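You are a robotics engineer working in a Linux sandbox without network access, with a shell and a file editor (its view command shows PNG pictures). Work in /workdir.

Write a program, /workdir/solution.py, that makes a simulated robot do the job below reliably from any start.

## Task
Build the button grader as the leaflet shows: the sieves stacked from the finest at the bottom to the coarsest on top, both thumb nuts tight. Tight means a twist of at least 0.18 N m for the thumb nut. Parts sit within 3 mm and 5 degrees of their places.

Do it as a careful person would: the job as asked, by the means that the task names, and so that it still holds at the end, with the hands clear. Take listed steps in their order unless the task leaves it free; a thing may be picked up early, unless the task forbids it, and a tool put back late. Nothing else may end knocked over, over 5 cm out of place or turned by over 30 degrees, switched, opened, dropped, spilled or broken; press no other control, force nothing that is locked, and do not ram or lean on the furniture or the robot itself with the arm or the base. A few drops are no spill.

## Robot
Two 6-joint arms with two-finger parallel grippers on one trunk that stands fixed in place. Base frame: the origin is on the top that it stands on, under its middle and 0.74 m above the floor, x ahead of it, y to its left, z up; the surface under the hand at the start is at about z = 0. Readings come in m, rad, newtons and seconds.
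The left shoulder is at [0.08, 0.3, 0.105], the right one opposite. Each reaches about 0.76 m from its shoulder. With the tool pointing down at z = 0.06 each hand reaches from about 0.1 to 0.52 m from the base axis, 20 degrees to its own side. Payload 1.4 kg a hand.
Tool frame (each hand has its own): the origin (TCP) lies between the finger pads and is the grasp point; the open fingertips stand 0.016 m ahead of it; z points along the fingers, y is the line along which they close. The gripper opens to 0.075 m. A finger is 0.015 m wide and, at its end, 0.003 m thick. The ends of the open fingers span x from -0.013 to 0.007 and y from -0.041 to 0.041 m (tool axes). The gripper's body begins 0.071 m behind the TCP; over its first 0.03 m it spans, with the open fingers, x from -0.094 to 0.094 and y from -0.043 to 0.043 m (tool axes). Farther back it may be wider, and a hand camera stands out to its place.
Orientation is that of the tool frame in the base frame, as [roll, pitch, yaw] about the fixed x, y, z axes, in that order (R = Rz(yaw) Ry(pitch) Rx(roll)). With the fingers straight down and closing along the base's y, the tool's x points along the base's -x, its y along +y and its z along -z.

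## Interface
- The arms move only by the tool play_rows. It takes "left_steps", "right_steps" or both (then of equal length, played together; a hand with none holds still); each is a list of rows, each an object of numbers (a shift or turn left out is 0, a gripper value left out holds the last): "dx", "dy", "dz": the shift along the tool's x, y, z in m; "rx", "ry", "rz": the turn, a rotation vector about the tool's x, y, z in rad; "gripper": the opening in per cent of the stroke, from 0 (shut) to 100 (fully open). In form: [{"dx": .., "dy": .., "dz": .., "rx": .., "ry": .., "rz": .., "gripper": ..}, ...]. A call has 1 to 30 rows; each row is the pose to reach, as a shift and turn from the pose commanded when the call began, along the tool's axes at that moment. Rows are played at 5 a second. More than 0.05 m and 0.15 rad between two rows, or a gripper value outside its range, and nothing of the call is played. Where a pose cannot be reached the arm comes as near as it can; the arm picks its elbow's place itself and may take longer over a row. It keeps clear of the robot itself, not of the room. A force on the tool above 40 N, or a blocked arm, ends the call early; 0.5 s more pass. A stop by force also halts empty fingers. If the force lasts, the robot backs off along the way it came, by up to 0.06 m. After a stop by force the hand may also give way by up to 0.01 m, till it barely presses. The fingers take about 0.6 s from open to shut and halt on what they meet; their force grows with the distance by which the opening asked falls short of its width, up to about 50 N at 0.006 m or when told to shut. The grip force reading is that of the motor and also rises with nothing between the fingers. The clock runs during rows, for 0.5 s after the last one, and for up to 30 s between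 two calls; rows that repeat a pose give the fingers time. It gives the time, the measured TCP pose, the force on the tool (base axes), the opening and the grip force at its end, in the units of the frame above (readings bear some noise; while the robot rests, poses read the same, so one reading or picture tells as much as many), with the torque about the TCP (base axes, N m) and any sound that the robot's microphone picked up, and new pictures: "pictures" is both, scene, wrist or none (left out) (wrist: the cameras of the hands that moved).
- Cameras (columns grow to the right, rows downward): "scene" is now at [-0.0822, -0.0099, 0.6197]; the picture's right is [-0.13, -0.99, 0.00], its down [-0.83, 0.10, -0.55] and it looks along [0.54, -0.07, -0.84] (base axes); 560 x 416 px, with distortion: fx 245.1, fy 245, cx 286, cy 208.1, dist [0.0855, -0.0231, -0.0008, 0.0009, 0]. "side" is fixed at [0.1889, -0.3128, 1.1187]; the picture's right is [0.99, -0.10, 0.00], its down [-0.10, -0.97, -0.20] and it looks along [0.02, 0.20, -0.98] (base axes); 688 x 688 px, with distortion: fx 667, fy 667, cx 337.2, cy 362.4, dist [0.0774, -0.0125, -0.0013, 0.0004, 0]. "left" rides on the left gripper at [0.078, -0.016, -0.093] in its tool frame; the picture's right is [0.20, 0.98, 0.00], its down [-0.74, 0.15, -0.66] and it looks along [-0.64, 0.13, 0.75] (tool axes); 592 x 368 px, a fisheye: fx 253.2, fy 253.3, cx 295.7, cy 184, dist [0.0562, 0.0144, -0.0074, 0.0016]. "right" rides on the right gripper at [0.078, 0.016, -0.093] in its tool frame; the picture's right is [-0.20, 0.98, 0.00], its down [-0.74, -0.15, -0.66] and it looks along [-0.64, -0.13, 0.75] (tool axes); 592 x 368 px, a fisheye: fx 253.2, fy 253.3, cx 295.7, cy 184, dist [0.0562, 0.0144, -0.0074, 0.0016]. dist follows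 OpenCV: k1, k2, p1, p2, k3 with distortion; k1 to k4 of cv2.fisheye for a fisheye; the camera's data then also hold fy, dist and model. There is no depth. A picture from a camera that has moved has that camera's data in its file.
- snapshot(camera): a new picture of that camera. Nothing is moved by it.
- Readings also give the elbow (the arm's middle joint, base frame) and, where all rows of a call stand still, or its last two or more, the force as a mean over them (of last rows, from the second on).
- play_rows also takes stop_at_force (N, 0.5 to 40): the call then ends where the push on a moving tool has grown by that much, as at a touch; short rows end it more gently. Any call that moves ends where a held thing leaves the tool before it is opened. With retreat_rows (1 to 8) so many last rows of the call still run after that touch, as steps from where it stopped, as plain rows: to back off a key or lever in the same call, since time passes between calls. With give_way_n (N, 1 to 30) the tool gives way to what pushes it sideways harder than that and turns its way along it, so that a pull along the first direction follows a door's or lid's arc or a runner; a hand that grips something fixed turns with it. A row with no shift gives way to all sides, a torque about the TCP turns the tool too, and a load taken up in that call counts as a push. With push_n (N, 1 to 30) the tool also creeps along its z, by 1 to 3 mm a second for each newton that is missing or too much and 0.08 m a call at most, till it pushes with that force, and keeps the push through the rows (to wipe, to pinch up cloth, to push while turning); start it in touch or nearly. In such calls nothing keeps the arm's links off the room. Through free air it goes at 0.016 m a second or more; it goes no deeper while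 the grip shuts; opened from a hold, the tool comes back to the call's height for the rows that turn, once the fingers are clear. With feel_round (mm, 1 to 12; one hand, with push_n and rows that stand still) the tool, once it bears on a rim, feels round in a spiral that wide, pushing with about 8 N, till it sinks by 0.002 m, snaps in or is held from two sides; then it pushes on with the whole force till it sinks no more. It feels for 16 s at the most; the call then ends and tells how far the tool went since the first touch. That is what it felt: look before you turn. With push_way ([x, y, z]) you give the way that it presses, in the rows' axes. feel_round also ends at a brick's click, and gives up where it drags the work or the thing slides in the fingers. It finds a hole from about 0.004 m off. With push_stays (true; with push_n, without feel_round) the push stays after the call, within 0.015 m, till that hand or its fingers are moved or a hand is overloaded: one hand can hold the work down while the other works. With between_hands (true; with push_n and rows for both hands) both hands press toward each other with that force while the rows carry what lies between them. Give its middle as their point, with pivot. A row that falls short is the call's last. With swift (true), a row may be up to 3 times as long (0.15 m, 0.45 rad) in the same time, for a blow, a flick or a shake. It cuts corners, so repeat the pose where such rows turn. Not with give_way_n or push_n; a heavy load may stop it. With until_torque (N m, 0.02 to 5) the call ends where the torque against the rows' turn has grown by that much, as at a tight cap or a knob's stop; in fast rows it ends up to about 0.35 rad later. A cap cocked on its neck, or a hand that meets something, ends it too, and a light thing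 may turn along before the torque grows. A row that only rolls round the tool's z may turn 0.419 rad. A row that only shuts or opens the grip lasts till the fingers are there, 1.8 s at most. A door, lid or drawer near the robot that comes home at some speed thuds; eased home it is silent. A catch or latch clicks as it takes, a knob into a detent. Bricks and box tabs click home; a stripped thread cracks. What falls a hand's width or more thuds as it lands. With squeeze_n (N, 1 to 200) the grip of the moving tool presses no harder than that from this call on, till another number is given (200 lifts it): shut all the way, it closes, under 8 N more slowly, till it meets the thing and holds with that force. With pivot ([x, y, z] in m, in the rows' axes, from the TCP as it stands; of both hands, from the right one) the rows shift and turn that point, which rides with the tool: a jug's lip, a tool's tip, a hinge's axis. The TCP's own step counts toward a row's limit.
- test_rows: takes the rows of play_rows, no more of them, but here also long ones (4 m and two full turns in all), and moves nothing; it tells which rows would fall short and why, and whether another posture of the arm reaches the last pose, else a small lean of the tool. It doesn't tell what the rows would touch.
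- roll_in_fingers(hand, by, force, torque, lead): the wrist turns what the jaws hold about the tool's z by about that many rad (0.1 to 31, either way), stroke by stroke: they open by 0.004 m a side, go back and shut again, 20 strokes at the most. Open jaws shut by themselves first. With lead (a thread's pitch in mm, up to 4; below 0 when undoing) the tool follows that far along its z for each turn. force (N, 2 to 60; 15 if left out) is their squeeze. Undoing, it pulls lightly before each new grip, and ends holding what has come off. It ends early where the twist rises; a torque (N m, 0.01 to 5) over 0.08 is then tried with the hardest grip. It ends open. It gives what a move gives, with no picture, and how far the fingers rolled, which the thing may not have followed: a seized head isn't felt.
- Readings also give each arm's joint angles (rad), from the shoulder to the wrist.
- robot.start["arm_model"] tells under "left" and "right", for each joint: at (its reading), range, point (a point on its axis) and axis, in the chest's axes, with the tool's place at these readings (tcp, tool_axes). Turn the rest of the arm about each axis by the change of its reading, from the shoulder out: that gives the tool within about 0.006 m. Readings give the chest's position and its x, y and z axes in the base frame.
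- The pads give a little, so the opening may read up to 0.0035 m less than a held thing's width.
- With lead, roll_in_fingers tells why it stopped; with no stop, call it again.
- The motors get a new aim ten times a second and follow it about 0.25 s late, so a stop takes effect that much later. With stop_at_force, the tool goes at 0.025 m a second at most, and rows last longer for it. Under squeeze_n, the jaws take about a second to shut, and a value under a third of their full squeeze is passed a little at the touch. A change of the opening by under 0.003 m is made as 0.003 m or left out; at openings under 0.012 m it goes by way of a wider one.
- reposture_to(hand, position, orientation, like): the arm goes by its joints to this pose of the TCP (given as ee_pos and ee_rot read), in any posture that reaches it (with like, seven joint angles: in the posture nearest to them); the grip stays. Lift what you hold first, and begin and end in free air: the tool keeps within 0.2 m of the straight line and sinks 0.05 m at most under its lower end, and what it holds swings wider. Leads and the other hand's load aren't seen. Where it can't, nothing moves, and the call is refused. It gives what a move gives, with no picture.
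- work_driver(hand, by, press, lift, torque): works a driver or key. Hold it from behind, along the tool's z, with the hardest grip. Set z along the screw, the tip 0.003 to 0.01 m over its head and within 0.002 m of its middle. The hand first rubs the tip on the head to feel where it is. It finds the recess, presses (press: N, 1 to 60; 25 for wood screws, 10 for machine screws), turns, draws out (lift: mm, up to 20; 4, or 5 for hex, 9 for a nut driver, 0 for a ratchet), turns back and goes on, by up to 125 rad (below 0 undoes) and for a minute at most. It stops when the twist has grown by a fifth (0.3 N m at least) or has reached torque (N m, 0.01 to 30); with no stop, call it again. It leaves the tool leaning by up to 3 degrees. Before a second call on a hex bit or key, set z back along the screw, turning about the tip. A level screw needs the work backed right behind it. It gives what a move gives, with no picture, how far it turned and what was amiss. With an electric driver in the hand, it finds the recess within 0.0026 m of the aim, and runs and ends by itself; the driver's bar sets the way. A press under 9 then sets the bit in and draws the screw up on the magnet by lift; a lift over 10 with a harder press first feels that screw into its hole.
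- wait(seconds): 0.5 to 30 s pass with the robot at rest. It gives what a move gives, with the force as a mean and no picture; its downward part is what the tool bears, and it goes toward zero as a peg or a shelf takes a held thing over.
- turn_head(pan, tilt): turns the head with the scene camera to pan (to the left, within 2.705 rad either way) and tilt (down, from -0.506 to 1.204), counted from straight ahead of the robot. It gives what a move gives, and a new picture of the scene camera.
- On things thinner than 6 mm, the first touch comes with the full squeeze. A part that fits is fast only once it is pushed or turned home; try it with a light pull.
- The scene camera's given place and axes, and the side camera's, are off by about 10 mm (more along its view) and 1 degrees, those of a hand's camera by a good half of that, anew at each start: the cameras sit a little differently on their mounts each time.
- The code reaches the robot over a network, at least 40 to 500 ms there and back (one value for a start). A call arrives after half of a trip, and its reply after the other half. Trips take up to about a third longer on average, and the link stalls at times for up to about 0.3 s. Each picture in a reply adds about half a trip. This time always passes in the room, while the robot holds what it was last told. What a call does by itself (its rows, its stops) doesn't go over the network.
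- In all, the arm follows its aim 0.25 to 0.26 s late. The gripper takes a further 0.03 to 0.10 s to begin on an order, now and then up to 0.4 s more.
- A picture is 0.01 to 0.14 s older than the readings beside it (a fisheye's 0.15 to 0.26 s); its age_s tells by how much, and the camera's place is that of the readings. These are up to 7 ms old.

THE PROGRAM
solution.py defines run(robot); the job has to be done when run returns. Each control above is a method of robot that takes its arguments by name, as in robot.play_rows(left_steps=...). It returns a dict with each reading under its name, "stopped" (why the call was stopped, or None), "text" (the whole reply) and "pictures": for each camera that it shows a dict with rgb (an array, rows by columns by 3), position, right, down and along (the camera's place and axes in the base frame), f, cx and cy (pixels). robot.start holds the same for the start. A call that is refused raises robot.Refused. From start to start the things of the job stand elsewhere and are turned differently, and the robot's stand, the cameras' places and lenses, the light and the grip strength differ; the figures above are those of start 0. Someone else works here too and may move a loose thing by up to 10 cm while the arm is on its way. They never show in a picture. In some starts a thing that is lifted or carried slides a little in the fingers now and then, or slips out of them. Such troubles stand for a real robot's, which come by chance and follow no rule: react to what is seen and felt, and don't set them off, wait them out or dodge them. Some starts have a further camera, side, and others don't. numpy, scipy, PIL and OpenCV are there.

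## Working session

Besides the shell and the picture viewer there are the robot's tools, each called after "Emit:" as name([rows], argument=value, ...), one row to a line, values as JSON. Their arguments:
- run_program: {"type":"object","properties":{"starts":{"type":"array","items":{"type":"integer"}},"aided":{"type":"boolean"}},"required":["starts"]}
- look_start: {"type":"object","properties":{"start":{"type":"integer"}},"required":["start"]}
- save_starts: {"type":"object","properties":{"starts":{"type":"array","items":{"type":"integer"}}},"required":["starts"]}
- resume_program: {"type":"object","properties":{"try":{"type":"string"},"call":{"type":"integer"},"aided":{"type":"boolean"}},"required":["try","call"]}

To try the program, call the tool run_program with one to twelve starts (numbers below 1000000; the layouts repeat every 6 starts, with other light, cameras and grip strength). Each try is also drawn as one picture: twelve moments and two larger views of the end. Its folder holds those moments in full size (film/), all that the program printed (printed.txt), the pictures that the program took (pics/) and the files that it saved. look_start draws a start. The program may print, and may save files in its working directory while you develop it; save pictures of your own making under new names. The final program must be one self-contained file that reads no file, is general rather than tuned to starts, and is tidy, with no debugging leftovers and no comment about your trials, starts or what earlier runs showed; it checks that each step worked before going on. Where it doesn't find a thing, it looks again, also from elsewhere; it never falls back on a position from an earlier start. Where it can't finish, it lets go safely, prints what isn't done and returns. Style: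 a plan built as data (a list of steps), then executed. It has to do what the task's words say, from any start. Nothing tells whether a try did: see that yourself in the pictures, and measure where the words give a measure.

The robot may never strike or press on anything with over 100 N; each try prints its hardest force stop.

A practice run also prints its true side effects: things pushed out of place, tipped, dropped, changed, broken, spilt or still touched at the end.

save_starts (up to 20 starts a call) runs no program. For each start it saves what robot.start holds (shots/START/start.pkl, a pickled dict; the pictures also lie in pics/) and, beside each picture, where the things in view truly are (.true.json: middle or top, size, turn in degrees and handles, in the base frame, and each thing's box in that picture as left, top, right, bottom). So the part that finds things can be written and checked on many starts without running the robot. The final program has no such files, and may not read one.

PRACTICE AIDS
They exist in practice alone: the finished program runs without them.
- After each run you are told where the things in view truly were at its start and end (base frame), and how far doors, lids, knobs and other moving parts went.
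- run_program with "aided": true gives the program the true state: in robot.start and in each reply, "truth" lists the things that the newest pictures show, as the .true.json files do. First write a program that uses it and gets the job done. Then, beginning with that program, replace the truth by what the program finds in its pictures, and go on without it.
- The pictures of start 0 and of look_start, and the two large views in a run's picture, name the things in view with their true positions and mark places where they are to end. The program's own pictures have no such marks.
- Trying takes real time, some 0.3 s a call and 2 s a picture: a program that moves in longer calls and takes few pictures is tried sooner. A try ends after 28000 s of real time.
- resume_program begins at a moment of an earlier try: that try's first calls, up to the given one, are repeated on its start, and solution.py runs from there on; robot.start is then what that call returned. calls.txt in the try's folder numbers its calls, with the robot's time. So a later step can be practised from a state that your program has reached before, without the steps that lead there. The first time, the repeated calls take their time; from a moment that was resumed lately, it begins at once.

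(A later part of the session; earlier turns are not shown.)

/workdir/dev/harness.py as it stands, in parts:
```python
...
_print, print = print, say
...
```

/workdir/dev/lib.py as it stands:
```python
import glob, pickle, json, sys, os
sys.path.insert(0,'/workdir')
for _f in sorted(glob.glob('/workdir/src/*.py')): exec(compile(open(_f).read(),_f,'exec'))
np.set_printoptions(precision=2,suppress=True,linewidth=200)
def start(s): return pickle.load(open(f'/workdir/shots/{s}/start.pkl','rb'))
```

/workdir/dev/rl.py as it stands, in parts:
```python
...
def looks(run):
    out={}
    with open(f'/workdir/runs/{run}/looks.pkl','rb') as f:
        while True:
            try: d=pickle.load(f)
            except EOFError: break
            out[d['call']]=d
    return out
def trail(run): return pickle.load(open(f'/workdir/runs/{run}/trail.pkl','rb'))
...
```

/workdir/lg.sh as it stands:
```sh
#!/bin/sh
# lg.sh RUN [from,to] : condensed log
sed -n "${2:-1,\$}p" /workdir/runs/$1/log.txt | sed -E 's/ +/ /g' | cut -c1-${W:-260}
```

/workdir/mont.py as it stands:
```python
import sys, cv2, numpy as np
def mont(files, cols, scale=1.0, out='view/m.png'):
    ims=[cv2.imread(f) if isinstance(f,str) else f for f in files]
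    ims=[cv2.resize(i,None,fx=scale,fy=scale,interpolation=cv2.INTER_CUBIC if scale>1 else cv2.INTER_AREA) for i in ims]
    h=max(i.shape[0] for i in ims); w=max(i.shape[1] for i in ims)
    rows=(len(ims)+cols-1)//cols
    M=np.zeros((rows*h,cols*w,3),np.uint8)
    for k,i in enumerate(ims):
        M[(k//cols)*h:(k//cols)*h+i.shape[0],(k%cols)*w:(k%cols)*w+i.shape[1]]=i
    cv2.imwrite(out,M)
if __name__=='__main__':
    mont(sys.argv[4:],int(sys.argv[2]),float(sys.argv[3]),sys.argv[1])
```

```bash
cd /workdir && cat src/d_view.py src/f_space.py
```

```text
# ---------------------------------------------------------------- pictures

TABLE_HUE = np.array([-0.056, 0.068])
EDGE_BIAS = np.array([0.1, -0.35, 0.0])


class Lens:
    def __init__(self, picture):
        self.focal = np.array([picture["f"], picture.get("fy", picture["f"])])
        self.centre = np.array([picture["cx"], picture["cy"]])
        self.k = np.array(picture.get("dist", np.zeros(5)), float)
        self.fisheye = picture.get("model") == "fisheye"

    def project(self, points):
        x, y, z, k = points[..., 0], points[..., 1], points[..., 2], self.k
        if self.fisheye:
            r = np.hypot(x, y) + 1e-12
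            angle = np.minimum(np.arctan2(r, z), 1.7)
            s = angle * angle
            scale = angle * (1 + s * (k[0] + s * (k[1] + s * (k[2] + s * k[3])))) / r
            return np.stack([x * scale, y * scale], -1) * self.focal + self.centre
        x, y = x / np.maximum(z, MM), y / np.maximum(z, MM)
        s = np.minimum(x * x + y * y, 3.0)
        scale = 1 + s * (k[0] + s * (k[1] + s * k[4]))
        return np.stack([x * scale + 2 * k[2] * x * y + k[3] * (s + 2 * x * x),
                         y * scale + 2 * k[3] * x * y + k[2] * (s + 2 * y * y)], -1) * self.focal + self.centre

    def slopes(self, points):
        """Pixels, and their change with the points."""
        pixels = self.project(points)
        return pixels, np.stack([(self.project(points + 1e-6 * e) - pixels) / 1e-6 for e in np.eye(3)], -1)


def sample(image, pixels):
    grid = pixels.reshape(len(pixels), -1, 2).astype(np.float32)
    found = cv2.remap(image, grid[..., 0], grid[..., 1], cv2.INTER_LINEAR, borderMode=cv2.BORDER_REPLICATE)
    return found.reshape(pixels.shape[:-1] + image.shape[2:])


def hue_of(rgb):
    return (rgb[..., ::2] - rgb[..., 1:2]) / (rgb.sum(-1, keepdims=True) + 30)


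class View:
    """One picture, with the pixels marked that the robot itself does not cover."""

    def __init__(self, picture, camera):
        self.camera = camera
        self.lens = Lens(picture)
        self.rgb = cv2.GaussianBlur(picture["rgb"].astype(np.float32), (0, 0), 0.7)
        self.clear = np.zeros(self.rgb.shape[:2], np.uint8)
        self.clear[3:-3, 3:-3] = 1
        if self.lens.fisheye:
            self.clear &= cv2.circle(0 * self.clear, tuple(map(int, self.lens.centre)), int(1.14 * self.lens.focal[0]), 1, -1)
        self.level = 1.0

    def expose(self):
        self.level = float(np.median(self.rgb.sum(-1)[self.clear > 0])) if self.clear.any() else 1.0

    def pixels(self, points):
        return self.lens.project(apply(inverse(self.camera.pose), points))

    def shows(self, pixels):
        return sample(self.clear, np.round(pixels)) > 0

    def cover_hull(self, points, margin):
        """Strike out the outline of points given in the camera's own frame."""
        blend = np.linspace(0, 1, 5)[:, None, None, None]
        pixels = self.lens.project((points[:, None] * blend + points[None] * (1 - blend)).reshape(-1, 3))
        hull = cv2.convexHull(np.round(pixels).astype(np.int32))
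        cv2.fillConvexPoly(self.clear, hull, 0)
        cv2.polylines(self.clear, [hull], True, 0, 2 * margin)

    def cover_balls(self, centres, radii):
        local = apply(inverse(self.camera.pose), centres)
        for point, radius in zip(local, radii):
            if point[2] > 0.3 * norm(point):
                across = unit(np.cross(point, [0.1, 1.0, 0.0]))
                rim = circle(1.1 * radius, 0.0, 8)[:, :2] @ np.array([across, np.cross(unit(point), across)])
                hull = cv2.convexHull(np.clip(np.round(self.lens.project(point + rim)), -4000, 4000).astype(np.int32))
                cv2.fillConvexPoly(self.clear, hull, 0)

    def likeness(self, rgb, tint):
        """From 0 to 1: how much pixels look like a colour."""
        off, span = hue_of(rgb) - self.camera.cast - tint[..., :2], tint[..., 2:4] - tint[..., :2]
        off = off - span * np.clip((off * span).sum(-1) / (span * span).sum(-1), 0, 1)[..., None]
        level = (rgb.sum(-1) + 1) / self.level
        beyond = np.log(level / np.clip(level, tint[..., 5], tint[..., 6]))
        return np.exp(-0.5 * ((off * off).sum(-1) / tint[..., 4] ** 2 + (beyond / 0.2) ** 2))

    def strength(self, inside, outside, marks):
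        """The step from pixels inside an edge to those outside it, and from 0 to 1 how well their colours suit the edge."""
        crease = marks[..., 7] == CREASE
        step = np.where(crease, np.maximum((inside - outside).sum(-1), 0) / np.sqrt(3), norm(inside - outside))
        return step, self.likeness(inside, marks) * (1 - 0.5 * ~crease * self.likeness(outside, marks))

    def contrast(self, pixels, normals, marks, gap):
        """From 0 to 1: how much pixels look like an edge."""
        inside, outside = sample(self.rgb, pixels - gap * normals), sample(self.rgb, pixels + gap * normals)
        step, suit = self.strength(inside, outside, marks)
        return suit * step / (step + 0.015 * (inside.sum(-1) + outside.sum(-1) + 60))

    def edges(self, pixels, normals, marks, reach):
        """The four likeliest edges on each normal: how far out they lie, and their worth from 0 to 1."""
        offsets = np.arange(-reach - 2.0, reach + 2.1, 0.5)
        line = pixels[:, None] + offsets[:, None] * normals[:, None]
        sideways = normals[:, None, ::-1] * (1, -1)
        rgb = sum(sample(self.rgb, line + k * sideways) for k in (-1, 0, 1)) / 3
        slope = self.strength(rgb[:, :-4], rgb[:, 4:], marks[:, None])[0] / self.level
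        suit = self.strength(rgb[:, :-6], rgb[:, 6:], marks[:, None])[1]
        before, here, after = slope[:, :-2], slope[:, 1:-1], slope[:, 2:]
        worth = (here >= np.maximum(before, after)) * (here > 0.014) * np.sqrt(suit) * here / (here + 0.03)
        finer = np.clip(0.25 * (before - after) / np.minimum(before - 2 * here + after, -1e-6), -0.5, 0.5)
        spots = offsets[3:-3] + finer + EDGE_BIAS[marks[:, 7:].astype(int)]
        best = np.argsort(-worth, axis=1)[:, :4]
        return np.take_along_axis(spots, best, 1), np.take_along_axis(worth * (worth > 0.1), best, 1)


# ---------------------------------------------------------------- keeping clear

FINGER_BALLS = np.array([(x, thick / 2, z, r) for z, thick, r, xs in (
    (13, 3, 3, (-1.5, 4)), (7, 4, 3.5, (-8, -2, 4)), (-2, 6, 4.5, (-16, -7, 3)), (-13, 8, 5.5, (-26, -17, -8, 2)),
    (-27, 13, 8, (-36, -25, -13, -1)), (-43, 20, 11, (-55, -38, -21, -4)), (-61, 25, 13, (-84, -65, -46, -26, -6)))
    for x in xs]) * MM
GRIPPER_BALLS = np.array([(x, y, -82, 14) for x in (-83, -58, -31, -5) for y in (-30, 0, 30)]
                         + [(-44, 0, z, 31) for z in (-112, -137, -162, -187)] + [(-82, 0, -102, 16)]
                         + [(x, -x / 6, -124, 9) for x in (-5, 13, 31, 49, 67)] + [(92, -16, -117, 21)]) * MM
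ARM_BALLS = slice(0, 21)
LEVERS = np.array([0.35, 0.35, 0.3, 0.2, 0.2, 0.1])
LEAFLET_SIDE = 0.42


def arm_balls(chain):
    """Balls round an arm's links at its reference posture: the link of each, its centre and its radius."""
    foot, shoulder, elbow, wrist, swivel, _ = chain.points
    forearm, pitch, ahead = unit(wrist - elbow), chain.axes[2], chain.axes[4]
    crook = elbow + 0.06 * (0.24 * forearm + 0.97 * np.cross(forearm, pitch))
    return ([(0, foot * (1, 1, 0) + 0.03 * UP, 0.05), (0, shoulder, 0.055)]
            + [(1, p, 0.037) for p in between(shoulder, elbow, 7)[1:-1]] + [(1, elbow, 0.055)]
            + [(2, p, 0.036) for p in between(crook, wrist, 9)[:-1]] + [(2, wrist, 0.042)]
            + [(3, (wrist + swivel) / 2, 0.036), (3, swivel + 0.01 * ahead, 0.036), (3, swivel + 0.036 * ahead, 0.038),
               (4, swivel - 0.04 * ahead, 0.036)])


def balls(arm, q, opening):
    """Centres of the balls round an arm and its hand, for each posture, and their radii."""
    links, centres, radii = map(np.array, zip(*arm_balls(arm.chain)))
    finger = FINGER_BALLS + (0, opening / 2, 0, 0)
    hand = np.vstack([finger, finger * (1, -1, 1, 1), GRIPPER_BALLS * (1, arm.side, 1, 1)])
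    links = np.r_[links, np.full(len(hand), 5)]
    centres = np.vstack([centres, apply(arm.chain.tool, hand[:, :3])])
    frames = arm.chain.links(q)[:, links]
    return np.einsum("nkab,kb->nka", frames[..., :3, :3], centres) + frames[..., :3, 3], np.r_[radii, hand[:, 3]]


class Space:
    """Tells how near an arm comes to anything, and finds ways round."""

    MARGIN = 20 * MM
    WALL_X = 0.7
    POLE = [((0.0, 0.0, 0.0), 0.055)] + [(p, 0.04) for p in between((0, 0, 0.05), (-0.07, 0, 0.65), 14)]

    def __init__(self, scene):
        self.scene = scene
        self.random = np.random.default_rng(0)

    def body(self, arm, q, opening):
        """The balls round an arm and round what it holds."""
        centres, radii = balls(arm, q, opening)
        if arm.held:
            points = apply(arm.held.local, arm.held.shape.corners[::1 + len(arm.held.shape.corners) // 90])
            T = arm.chain.forward(np.atleast_2d(q))
            centres = np.hstack([centres, np.einsum("nab,kb->nka", T[:, :3, :3], points) + T[:, None, :3, 3]])
            radii = np.r_[radii, np.full(len(points), 3 * MM)]
        return centres, radii

    def gauge(self, arm, q, opening, ignore=None, alone=False):
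        """For each posture: the least gap to anything, and how far out the arm leans toward the leaflet's side."""
        centres, radii = balls(arm, q, opening) if ignore else self.body(arm, q, opening)
        centres, radii = centres[:, 2:], radii[2:]
        x, z = centres[..., 0], centres[..., 2]
        gaps = np.minimum(z + (self.MARGIN * (radii < 6 * MM) if ignore else 0), self.WALL_X - x)
        for thing in self.scene.placed():
            if thing is not ignore and not isinstance(thing.parent, Hand):
                local = apply(inverse(thing.pose), centres)
                near = (norm(local[..., :2]) < thing.shape.radius + 0.09) & (local[..., 2] < thing.shape.height + 0.09)
                gaps[near] = np.minimum(gaps[near], thing.shape.distance(local[near]))
        fixed = [np.r_[centre, radius] for centre, radius in self.POLE]
        for hand in self.scene.hands.values():
            if hand.arm is not arm:
                others, sizes = self.body(hand.arm, hand.arm.rest if alone else hand.arm.joints, hand.arm.opening)
                fixed += list(np.c_[others[0], np.maximum(sizes, 12 * MM) + 12 * MM][(sizes > 8 * MM) | (np.arange(len(sizes)) % 4 == 0)])
        fixed = np.array(fixed)
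        gaps = np.minimum(gaps, (cdist(centres.reshape(-1, 3), fixed[:, :3]) - fixed[:, 3]).min(1).reshape(gaps.shape))
        outer = centres[:, ARM_BALLS.stop - 2:]
        gaps[:, ARM_BALLS.stop - 2:] = np.minimum(gaps[:, ARM_BALLS.stop - 2:], np.hypot(
            norm(outer[..., :2] - arm.chain.foot), np.maximum(outer[..., 2] - 0.11, 0)) - 0.055)
        gaps[:, ARM_BALLS.stop - 2:] = np.minimum(gaps[:, ARM_BALLS.stop - 2:], norm(outer[:, :, None] - centres[:, None, :4]).min(2) - 0.04)
        return (gaps - radii).min(1), np.where(z - radii < 0.29, x + radii - 0.6 * z, 0).max(1)

    def sprouts(self, arm, nodes, goals):
        """A short step from each posture: toward its goal, upward, or by chance, mostly without turning the tool."""
        count = len(nodes)
        kind = self.random.uniform(size=(count, 1))
        shift = unit(self.random.normal(size=(count, 3)) + 6 * UP * (kind < 0.45)) * self.random.uniform(0.015, 0.05, (count, 1))
        spin = self.random.normal(0, (0.05, 0.05, 0.15), (count, 3)) * (self.random.uniform(size=(count, 1)) < 0.5)
        steps = np.linalg.solve(arm.chain.jacobian(nodes)[1], np.hstack([shift, spin])[..., None])[..., 0]
        steps = np.where(kind < 0.2, goals - nodes, steps)
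        steps = steps / np.maximum(1, norm(steps * LEVERS) / 0.07)[:, None]
        return np.clip(nodes + steps, np.minimum(nodes, arm.chain.low + arm.error + 4 * DEG),
                       np.maximum(nodes, arm.chain.high + arm.error - 4 * DEG))

    def route(self, arm, goal, opening):
        """A joint path from where the arm is to a posture, with as wide a margin as can be had."""
        for rounds, margin in ((16, self.MARGIN), (30, 0.7 * self.MARGIN), (60, 0.5 * self.MARGIN)):
            path = self.search(arm, np.array([arm.joints, goal]), opening, rounds, margin)
            if path:
                return path
        raise Trouble(f"there is no clear way for the {arm.name} hand")

    def search(self, arm, ends, opening, rounds, margin):
        """Grow a tree of free postures from each end till the two can be joined."""
        gaps, leans = self.gauge(arm, ends, opening)

        def free(q):
            gap, lean = self.gauge(arm, q, opening)
            needed = np.minimum(margin, (np.minimum(gaps - 2 * MM, 0.7 * margin) + 0.05 * cdist(q * LEVERS, ends * LEVERS)).min(1))
            return (gap > needed) & (lean < max(LEAFLET_SIDE, leans.max() + 0.01))

        def passable(a, b):
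            way = between(a, b, int(3 + norm((a - b) * LEVERS) / 0.012))
            return free(way[2::4]).all() and free(way).all()

        def shortened(path):
            if len(path) == 1:
                return []
            far = next(k for k in range(len(path) - 1, 0, -1) if k == 1 or passable(path[0], path[k]))
            return [path[far]] + shortened(path[far:])

        def branch(k):
            return [nodes[k]] + (branch(parents[k]) if k > 1 else [])

        nodes, parents, sides, tries = ends, np.arange(2), np.arange(2), np.zeros(2)
        for _ in range(rounds):
            apart = cdist(nodes * LEVERS, nodes * LEVERS) + 9 * (sides[:, None] == sides)
            for _ in range(min(4, len(nodes) - 1)):
                a, b = np.unravel_index((apart * (1 + tries[:, None] + tries)).argmin(), apart.shape)
                if passable(nodes[a], nodes[b]):
                    return shortened((branch(a)[::-1] + branch(b))[::1 - 2 * sides[a]])
                tries[[a, b]] += 1
            places = arm.chain.forward(nodes)[:, :3, 3]
            chance = np.exp(-apart.min(1) / 0.15) / (cdist(places, places) < 0.03).sum(1) ** 3.0
            picks = self.random.choice(len(nodes), 40, p=chance / np.bincount(sides, chance)[sides] / 2)
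            new = self.sprouts(arm, nodes[picks], nodes[apart[picks].argmin(1)])
            for share in (1.0, 0.33, 0.67):
                sound = free(share * new + (1 - share) * nodes[picks]) if len(new) else slice(None)
                picks, new = picks[sound], new[sound]
            nodes, parents, sides = np.vstack([nodes, new]), np.r_[parents, picks], np.r_[sides, sides[picks]]
            tries = np.r_[tries, np.zeros(len(new))]
        return None

    def merit(self, arm, poses, opening, ignore=None, alone=False, outmost=LEAFLET_SIDE):
        """How good tool poses are for working: at most 2, and below 0 where the arm cannot be."""
        if not len(poses):
            return np.zeros(0)
        q, room = arm.reach(np.array(poses))
        merit, able = np.full(len(q), -1.0), room > 2.5 * DEG
        if able.any():
            gap, lean = self.gauge(arm, q[able], opening, ignore, alone)
            worth = np.sqrt(np.clip(gap / self.MARGIN, 0, 1)) + np.sqrt(np.minimum(room[able] / (15 * DEG), 1))
            merit[able] = np.where(gap > 3 * MM, worth / (1 + np.maximum(lean - outmost, 0) / 0.03), -1.0)
        return merit
```

```bash
cd /workdir && W=230 ./lg.sh 026_start19 | awk -F'[][ ]' '$2>=165 && $2<=215'; cat dev/sh.py; cat dev/rl.py
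```

```text
[165 293s] down [ 0.5 -0.4 -2.1 -0.7 -1.4 0.8]
[167 296s] drawn [ 0.2 0.1 -1.2 -1.2 -1.0 0.3]
[170 299s] look left base:0.80 green:0.54 white:0.85 | base [-6.4 -6.6 0.5] tilt 0.1/0 yaw -1.6; white [-6.6 -6.5 -0.7] tilt 0.2/0;
[170 299s] sits [-0.1 1.2 -0.4] 0.16 -0.26 0.85
[172 304s] STEP 7 stack the blue sieve t=304 pics=41 cpu=33 real=464
[172 304s] chose 5.11 right 155.0 [-5.5 48.5 29.7 0.0 0.0 0.0]
[176 316s] look right base:0.92 yellow:0.51 blue:0.81 left washer:0.31 | base [-5.2 -6.3 0.5] tilt 0.1/0 yaw -1.5; blue [-11.2 -11.4 -0.4] tilt 0.1/0;
[179 319s] look right base:0.90 yellow:0.57 blue:0.76 left washer:0.05 | base [-5.2 -6.2 0.5] tilt 0.1/0 yaw -1.5; blue [-11.1 -11.4 -0.4] tilt 0.1/0;
[182 323s] look right base:0.77 blue:0.77 pan:0.50 left washer:0.00 | base [-5.4 -6.3 0.5] tilt 0.1/0 yaw -1.5; blue [-11.1 -11.3 -0.4] tilt 0.1/0;
[187 330s] look right base:0.91 yellow:0.50 blue:0.82 | blue [ -9.5 -11.0 -1.4] tilt 1.6/2; base [-5.4 -6.2 0.5] tilt 0.1/0 yaw -1.5;
[190 337s] look right base:0.81 yellow:0.60 blue:0.73 | blue [-4.0 -6.0 -1.1] tilt 4.6/5; base [-4.9 -6.3 0.5] tilt 0.1/0 yaw -1.4;
[193 340s] look right base:0.73 blue:0.74 | blue [-4.9 -5.8 -0.8] tilt 4.8/5; base [-4.9 -6.3 0.5] tilt 0.1/0 yaw -1.4;
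[193 340s] hover [-1.1 1.0 -0.7 0.3 -0.2 0.2]
[196 344s] look right base:0.76 blue:0.69 | blue [-4.7 -5.4 -1.1] tilt 5.0/5; base [-4.9 -6.2 0.5] tilt 0.1/0 yaw -1.4;
[196 344s] hover [-0.3 0.4 -0.3 0.1 -0.1 -0.0]
[197 346s] down [ 0.0 0.8 -0.8 1.5 -1.0 0.1]
[202 354s] drawn [ 0.4 -0.2 -0.7 2.0 -0.4 -0.2]
[205 357s] look right base:0.52 white:0.55 blue:0.18 | base [-4.3 -6.1 0.5] tilt 0.1/0 yaw -1.4; blue [-6.3 -1.1 -3.3] tilt 0.1/15;
[205 357s] sits [0.0 0.0 0.0] 0.0 0.0 0.18
[205 357s] Trying to stack the blue sieve: the blue is not seen in its place.
[207 359s] look scene base:0.49 green:0.58 pan:0.23 blue:0.00 | base [-4.3 -6.7 0.5] tilt 0.1/0 yaw -1.4;
[211 371s] look left base:0.67 white:0.47 blue:0.00 | base [-4.1 -6.7 0.5] tilt 0.1/0 yaw -1.5;
[215 382s] look right base:0.42 white:0.19 bar:0.37 blue:0.00 | base [-4.2 -6.7 0.5] tilt 0.1/0 yaw -1.5;
from rl import *
run=sys.argv[1]; L=looks(run); ims=[]
z=float(os.environ.get('Z',1.6))
for c in map(int,sys.argv[2:]):
    w,v,p,sc,im=replay(run,c,zoom=z,L=L); cv2.putText(im,str(c),(10,30),0,1,(0,255,255),2); ims.append(im)
    held=[a.held for a in w.arms.values() if a.held]
    print(c,{t.name:round(s,2) for t,s in sc.items()})
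    for t in L[c]['truth']:
        if any(norm(np.array(t['centre'])-h.pose[:3,3])<0.03 for h in held): print('   ',t['name'],t['centre'],t['tilt'],t['foot_top_z'],'est',held[0].pose[:3,3]*1000)
mont(ims,int(os.environ.get('C',2)),1.0,'/workdir/view/m.png')
from vis import *
import io, time
_h=open('/workdir/dev/harness.py').read()
import lib
_ns=vars(lib); _ns['CONFIG']={}
exec(compile(_h[:_h.index('def log(')],'harness','exec'),_ns)
thaw,freeze=_ns['thaw'],_ns['freeze']
def ck(run,call): return thaw(pickle.load(open(f'/workdir/runs/{run}/ck_{call}.pkl','rb'))[1])
def looks(run):
    out={}
    with open(f'/workdir/runs/{run}/looks.pkl','rb') as f:
        while True:
            try: d=pickle.load(f)
            except EOFError: break
            out[d['call']]=d
    return out
def trail(run): return pickle.load(open(f'/workdir/runs/{run}/trail.pkl','rb'))
def pic_of(run,d):
    if 'png' in d: return dict(d['pic'],rgb=cv2.imdecode(d['png'],1)[...,::-1].copy())
    fs=[f for f in sorted(glob.glob(f'/workdir/runs/{run}/pics/*.png')) if '/000_' not in f and '026_scene' not in f]
    return dict(d['pic'],rgb=cv2.imread(fs[sorted(looks(run)).index(d['call'])])[...,::-1].copy())
    fs=glob.glob(f"/workdir/runs/{run}/pics/{d['call']:03d}_{d['cam']}.png")
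    return dict(d['pic'],rgb=cv2.imread(fs[0])[...,::-1].copy())
def replay(run,call,zoom=2,gamma=0.8,observe=True,L=None):
    d=(L or looks(run))[call]; w=thaw(d['state']); p=pic_of(run,d); v=w.scene.view(d['cam'],p)
    sc=w.scene.observe(v,w.scene.known()) if observe else {}
    return w,v,p,sc,overlay(w.scene,v,p['rgb'],zoom,gamma=gamma)
```

```bash
cd /workdir && Z=1.5 python3 dev/sh.py 026_start19 196 205 207 215 && python3 - <<'E'
import sys; sys.path.insert(0,'dev')
from rl import *
L=looks('026_start19')
for c in (170,196,205,207,211,215):
    print(c,[(t['name'],t['centre'],t['tilt']) for t in L[c]['truth'] if t['centre'][2]>0.02 and t['name'] in('sieve','catch pan')])
for c,n,kw,r in trail('026_start19'):
    if 196<=c<=206: print(c,n,{k:(v if not k.endswith('steps') else len(v)) for k,v in kw.items()},r.get('right_ee_pos'),r.get('right_opening'),r.get('right_wrist_force'),r.get('sound'))
E
```

```text
196 {'base': np.float64(0.76), 'yellow': np.float64(0.67), 'white': np.float64(0.63), 'blue': np.float64(0.69), 'orange': np.float64(0.94), 'red': np.float64(0.53), 'bar': np.float64(0.87), 'left nut': np.float64(0.99)}
    grader base [0.246, -0.065, 0.118] 0 [0.0, 0.237] est [238.2 -71.3 115.3]
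    sieve [0.245, -0.065, 0.092] 0 [0.077, 0.107] est [238.2 -71.3 115.3]
    sieve [0.244, -0.066, 0.131] 5 [0.11, 0.152] est [238.2 -71.3 115.3]
205 {'base': np.float64(0.52), 'yellow': np.float64(0.63), 'white': np.float64(0.55), 'blue': np.float64(0.18), 'orange': np.float64(0.92), 'bar': np.float64(0.73)}
207 {'base': np.float64(0.33), 'yellow': np.float64(0.7), 'green': np.float64(0.58), 'white': np.float64(0.87), 'orange': np.float64(0.95), 'red': np.float64(0.96), 'lid': np.float64(1.0), 'pan': np.float64(0.14), 'left nut': np.float64(1.0), 'left washer': np.float64(1.0), 'right washer': np.float64(1.0)}
215 {'base': np.float64(0.33), 'white': np.float64(0.21), 'orange': np.float64(0.91), 'red': np.float64(0.94), 'bar': np.float64(0.37), 'lid': np.float64(0.97), 'left nut': np.float64(0.99), 'left washer': np.float64(1.0)}
170 [('catch pan', [0.246, -0.065, 0.022], 0), ('sieve', [0.246, -0.065, 0.044], 0), ('sieve', [0.245, -0.066, 0.068], 0), ('sieve', [0.245, -0.065, 0.092], 0)]
196 [('catch pan', [0.246, -0.065, 0.022], 0), ('sieve', [0.246, -0.065, 0.044], 0), ('sieve', [0.245, -0.066, 0.068], 0), ('sieve', [0.245, -0.065, 0.092], 0), ('sieve', [0.244, -0.066, 0.131], 5)]
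205 [('catch pan', [0.246, -0.065, 0.022], 0), ('sieve', [0.246, -0.065, 0.044], 0), ('sieve', [0.246, -0.066, 0.068], 0), ('sieve', [0.246, -0.066, 0.092], 0), ('sieve', [0.248, -0.07, 0.119], 15)]
207 [('catch pan', [0.246, -0.065, 0.022], 0), ('sieve', [0.246, -0.065, 0.044], 0), ('sieve', [0.246, -0.066, 0.068], 0), ('sieve', [0.246, -0.066, 0.092], 0), ('sieve', [0.248, -0.07, 0.119], 15)]
211 [('catch pan', [0.246, -0.065, 0.022], 0), ('sieve', [0.246, -0.065, 0.044], 0), ('sieve', [0.246, -0.066, 0.068], 0), ('sieve', [0.246, -0.066, 0.092], 0), ('sieve', [0.248, -0.07, 0.119], 15)]
215 [('catch pan', [0.246, -0.065, 0.022], 0), ('sieve', [0.246, -0.065, 0.044], 0), ('sieve', [0.246, -0.066, 0.068], 0), ('sieve', [0.246, -0.066, 0.092], 0), ('sieve', [0.248, -0.07, 0.119], 15)]
196 snapshot {'camera': 'right'} None None None None
197 play_rows {'right_steps': 6} [0.1906, -0.0404, 0.1528] 0.0026 [-1.5, -2.4, -0.8] None
198 play_rows {'right_steps': 4} [0.193, -0.0399, 0.1509] 0.0026 [0.5, -0.3, -0.4] None
199 play_rows {'right_steps': 4} [0.1931, -0.04, 0.151] 0.0026 [0.5, 1.0, -0.2] None
200 play_rows {'right_steps': 4} [0.1935, -0.0403, 0.1509] 0.0026 [0.4, 1.2, -0.1] None
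201 play_rows {'right_steps': 4} [0.1939, -0.0406, 0.1509] 0.0026 [0.6, 0.6, -0.3] None
202 play_rows {'right_steps': 4} [0.1939, -0.0406, 0.1509] 0.0026 [0.4, 0.0, -1.4] None
203 play_rows {'right_steps': 6, 'squeeze_n': 200} [0.194, -0.0406, 0.1509] 0.0106 [0.8, 1.8, -0.5] None
204 wait {'seconds': 0.5} [0.194, -0.0406, 0.1509] 0.0106 [1.1, 1.6, 0.3] None
205 snapshot {'camera': 'right'} None None None None
206 wait {'seconds': 0.5} [0.194, -0.0406, 0.151] 0.0106 [0.5, 0.6, 0.9] None
```

View /workdir/view/m.png

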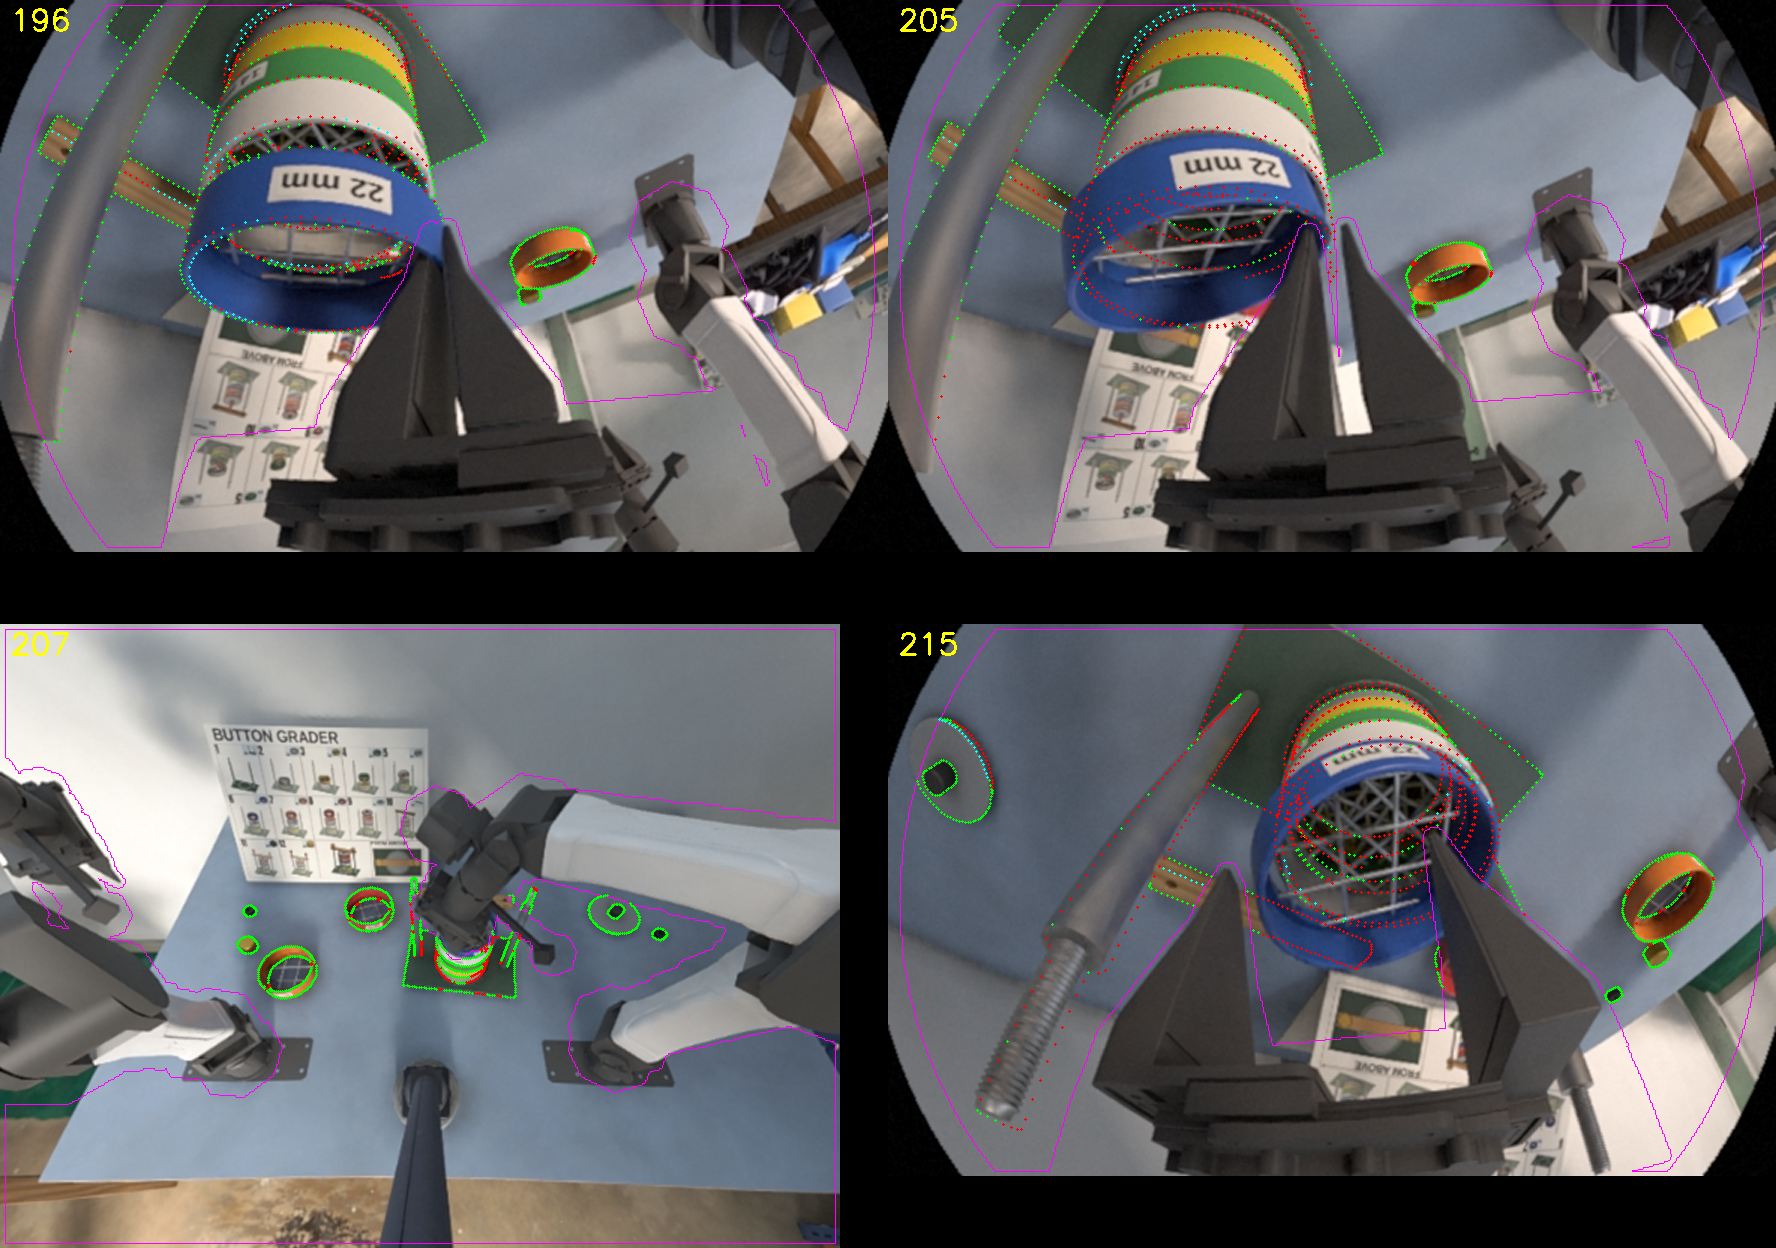

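```bash
cd /workdir && for r in runs/025_* runs/026_*; do echo "$r $(grep -c 'does not sit right' $r/log.txt) hover=$(grep -c ' hover ' $r/log.txt)"; done; for s in 12:120 13:253 14:297 18:143; do r=026_start${s%:*}; c=${s#*:}; echo "== $r"; W=200 ./lg.sh $r | awk -F'[][ ]' -v c=$c '$2>=c-12 && $2<=c' | grep -v "look" ; python3 - $r $c <<'E'
import sys; sys.path.insert(0,'dev')
from rl import *
L=looks(sys.argv[1]); c=int(sys.argv[2]); ks=[k for k in sorted(L) if k<=c][-2:]
for k in ks: print(k,[(t['centre'],t['tilt']) for t in L[k]['truth'] if t['centre'][2]>0.02 and t['name'] in('sieve','catch pan')][-2:])
E
done
```

```text
runs/025_start10 0 hover=115
runs/025_start11 0 hover=56
runs/025_start6 1 hover=52
runs/025_start7 2 hover=94
runs/025_start8 1 hover=58
runs/025_start9 1 hover=52
runs/026_start12 1 hover=40
runs/026_start13 1 hover=30
runs/026_start14 1 hover=38
runs/026_start15 0 hover=36
runs/026_start16 0 hover=56
runs/026_start17 0 hover=65
runs/026_start18 1 hover=53
runs/026_start19 0 hover=8
runs/026_start20 0 hover=43
runs/026_start21 0 hover=42
runs/026_start22 0 hover=41
runs/026_start23 0 hover=33
== 026_start12
[108 174s] hover [1.6 1.1 0.8 0.6 0.1 0.4]
[112 179s] hover [ 0.0 -0.1 0.5 0.1 0.0 0.1]
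[113 181s] down [ 1.5 -0.5 -1.6 -0.7 -0.8 0.3]
[115 184s] drawn [ 0.3 0.3 -0.8 -1.3 0.3 1.1]
[118 187s] sits [ 1.2 -0.5 1.7] 2.36 3.79 0.79
[120 191s] Trying to stack the yellow sieve: the yellow does not sit right.
[120 191s] chose 4.68 right 145.0 [-7.3 48.5 28.5 0.0 0.0 0.0]
112 [([0.269, -0.057, 0.022], 0), ([0.267, -0.056, 0.059], 6)]
118 [([0.27, -0.057, 0.022], 0), ([0.269, -0.056, 0.046], 3)]
== 026_start13
[242 378s] hover [-0.2 -0.2 1.3 0.0 -0.4 -0.1]
[243 380s] down [-0.5 -0.1 -3.9 -1.0 -0.3 -0.1]
[248 387s] drawn [-1.7 -1.1 -3.5 -1.9 0.1 -1.0]
[251 390s] sits [ 3.2 -2.8 2.1] 5.66 7.04 0.79
[253 394s] Trying to stack the orange sieve: the orange does not sit right.
[253 394s] chose 4.68 right 165.0 [ -3.6 -48.5 30.5 0.0 0.0 0.0]
242 [([0.246, -0.065, 0.116], 0), ([0.246, -0.065, 0.153], 5)]
251 [([0.245, -0.065, 0.116], 0), ([0.247, -0.063, 0.142], 6)]
== 026_start14
[286 485s] hover [-0.2 0.1 -0.8 -0.5 -0.1 0.1]
[287 488s] down [ 0.5 -0.0 -2.1 -0.6 -0.3 -0.0]
[292 495s] drawn [ 1.1 -2.9 -0.7 -0.6 -1.0 -0.7]
[295 498s] sits [2.4 1.9 1.7] 4.76 5.8 0.59
[297 503s] Trying to stack the red sieve: the red does not sit right.
[297 503s] chose 4.76 right 155.0 [-5.5 48.5 29.7 0.0 0.0 0.0]
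286 [([0.281, -0.057, 0.14], 0), ([0.279, -0.057, 0.18], 5)]
295 [([0.28, -0.057, 0.14], 0), ([0.278, -0.056, 0.166], 5)]
== 026_start18
[132 197s] hover [ 0.1 -0.3 2.3 0.1 -0.2 1.1]
[133 199s] down [ 0.3 -2.7 3.2 -1.3 -0.6 0.9]
[138 206s] drawn [ 0.5 -3.7 2.0 -0.9 -0.6 1.1]
[141 209s] sits [2.8 1.0 2.5] 4.5 6.45 0.86
[143 214s] Trying to stack the yellow sieve: the yellow does not sit right.
132 [([0.27, -0.057, 0.022], 0), ([0.268, -0.056, 0.056], 5)]
141 [([0.27, -0.057, 0.022], 0), ([0.269, -0.055, 0.047], 5)]
```

```bash
cd /workdir && cat dev/sq.py; cat dev/vis.py | head -60; cat dev/lib.py | head -30
```

```text
from rl import *
np.set_printoptions(precision=1,floatmode='fixed',suppress=True,linewidth=240)
KIND={'grader base': 'base', 'catch pan': 'pan', 'sieve': 'sieve', 'grader lid': 'lid', 'clamp bar': 'bar', 'rubber washer': 'washer', 'thumb nut': 'nut'}
H={'pan':26,'lid':28,'bar':14,'washer':10,'nut':18}
def true(th,T):
    kind='sieve' if th.name in SIEVES else th.name.split()[-1]
    some=[t for t in T if KIND.get(t['name'])==kind]
    t=min(some,key=lambda t:norm(apply(th.pose,UP*th.shape.height/2)-t['centre'])) if some else None
    return t if t and norm(apply(th.pose,UP*th.shape.height/2)-t['centre'])<0.04 else None
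def rel(w,arm,th,T):
    a,b=true(th,T),true(w.base,T) or next((t for t in T if t['name']=='grader base'),None)
    if a is None or b is None: return None
    e=(apply(th.pose,UP*H.get(th.name.split()[-1],30)/2000)-w.base.pose[:3,3])-(np.array(a['centre'])-np.r_[b['centre'][:2],0])
    yaw=wrap(yaw_of(w.base.pose)-b['yaw']*DEG,np.pi); e-=np.cross(UP*yaw,th.pose[:3,3]-w.base.pose[:3,3])
    return turn((0,0,-heading_of(arm.tool)))@e*1000
def seq(run,c0,c1,show=None,L=None):
    L=L or looks(run); w=thaw(L[c0]['state']); arm=next(a for a in w.arms.values() if a.held); th=arm.held; first=True; ims=[]; out=[]
    for a in w.arms.values(): a.__dict__.setdefault('way',np.zeros(6)); a.__dict__['vigour']=np.ones((2,6))
    for c,name,kw,r in trail(run):
        if c<c0 or c>c1: continue
        if c>c0: w.body.take(r)
        if name=='wait': w.scene.drift(); th.loosen(SLIDE(th,0.5))
        if name=='snapshot':
            d=L[c]; p=pic_of(run,d)
            if d['cam']!=arm.name and first:
                first=False; v=w.scene.view(d['cam'],p); w.scene.observe(v,[t for t in w.scene.built() if t is not th]); th.loosen(SLIDE(th,3.0))
            v=w.scene.view(d['cam'],p); sc=w.scene.observe(v,w.scene.built()); e=rel(w,arm,th,d['truth'])
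            out.append((c,d['cam']==arm.name,sc.get(th),e))
            if show is not None:
                print(c,d['cam'],sc.get(th) and round(sc[th],2),round(sc.get(w.base,0),2),e,'sd',np.sqrt(np.diag(w.scene.estimate.P[th.at,th.at]))[:3]*1000)
                if c in show:
                    im=overlay(w.scene,v,p['rgb'],5,gamma=0.7); u=v.pixels(apply(th.pose,UP*th.shape.height/2)); im=cv2.getRectSubPix(im,(420,300),tuple(float(x) for x in (u+0.5)*5)); cv2.putText(im,str(c),(10,30),0,1,(0,255,255),2); ims.append(im)
    if ims: mont(ims,3,1.0,'/workdir/view/m.png')
    return out
def SLIDE(th,d): return d*np.array([MM,0.2*MM,MM,0.2*DEG,DEG,0.1*DEG])
if __name__=='__main__':
    seq(sys.argv[1],int(sys.argv[2]),int(sys.argv[3]),list(map(int,sys.argv[4:])))
from lib import *
from mont import mont
TRUE={'grader base':['base'],'catch pan':['pan'],'sieve':list(SIEVE_COLOURS),'grader lid':['lid'],'clamp bar':['bar'],'rubber washer':['washer 1','washer 2'],'thumb nut':['nut 1','nut 2']}
def truth_of(things):
    out={}; n={}
    for t in things:
        if t['name'] in TRUE:
            k=n.get(t['name'],0); n[t['name']]=k+1; out[TRUE[t['name']][k]]=t
    return out
def true_pose(t): return flat(t['centre'][0],t['centre'][1],t['foot_top_z'][0],t['yaw']*DEG)
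def errs(scene,tr):
    o={}
    for t in scene.known():
        c=apply(t.pose,UP*t.shape.height/2)
        o[t.name]=min([(c-v['centre'])*1000 for k,v in tr.items() if k.split()[0]==t.name.split()[-1]],key=norm,default=np.zeros(3))
    return o
def overlay(scene,view,rgb,zoom=2,mask=True,things=None,gamma=1.0):
    im=(255*(rgb[...,::-1]/255)**gamma).astype(np.uint8); im=cv2.resize(im,None,fx=zoom,fy=zoom,interpolation=cv2.INTER_CUBIC)
    if mask:
        c,_=cv2.findContours(cv2.resize(view.clear,None,fx=zoom,fy=zoom,interpolation=cv2.INTER_NEAREST),cv2.RETR_LIST,cv2.CHAIN_APPROX_NONE); cv2.drawContours(im,c,-1,(255,0,255),1)
    for t in things or scene.known():
        tr=Trace(view,t,scene.in_front(view,t) if isinstance(t,Thing) else [])
        if len(tr.pixels)==0: continue
        off,ok=view.edges(tr.pixels,tr.normals,tr.marks,2.0); ok=((ok>0)&(np.abs(off)<1.2)).any(1)
        for p,k,m in zip(tr.pixels,ok,tr.marks[:,7]): cv2.circle(im,tuple(np.round((p+0.5)*zoom-0.5).astype(int).tolist()),1,((255,255,0) if m==1 else (0,255,0)) if k else (0,0,255),-1)
    return im
def fresh(st):
    arms={h:Arm(h,st) for h in HANDS}; return arms,Scene(arms)
import glob, pickle, json, sys, os
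sys.path.insert(0,'/workdir')
for _f in sorted(glob.glob('/workdir/src/*.py')): exec(compile(open(_f).read(),_f,'exec'))
np.set_printoptions(precision=2,suppress=True,linewidth=200)
def start(s): return pickle.load(open(f'/workdir/shots/{s}/start.pkl','rb'))
```

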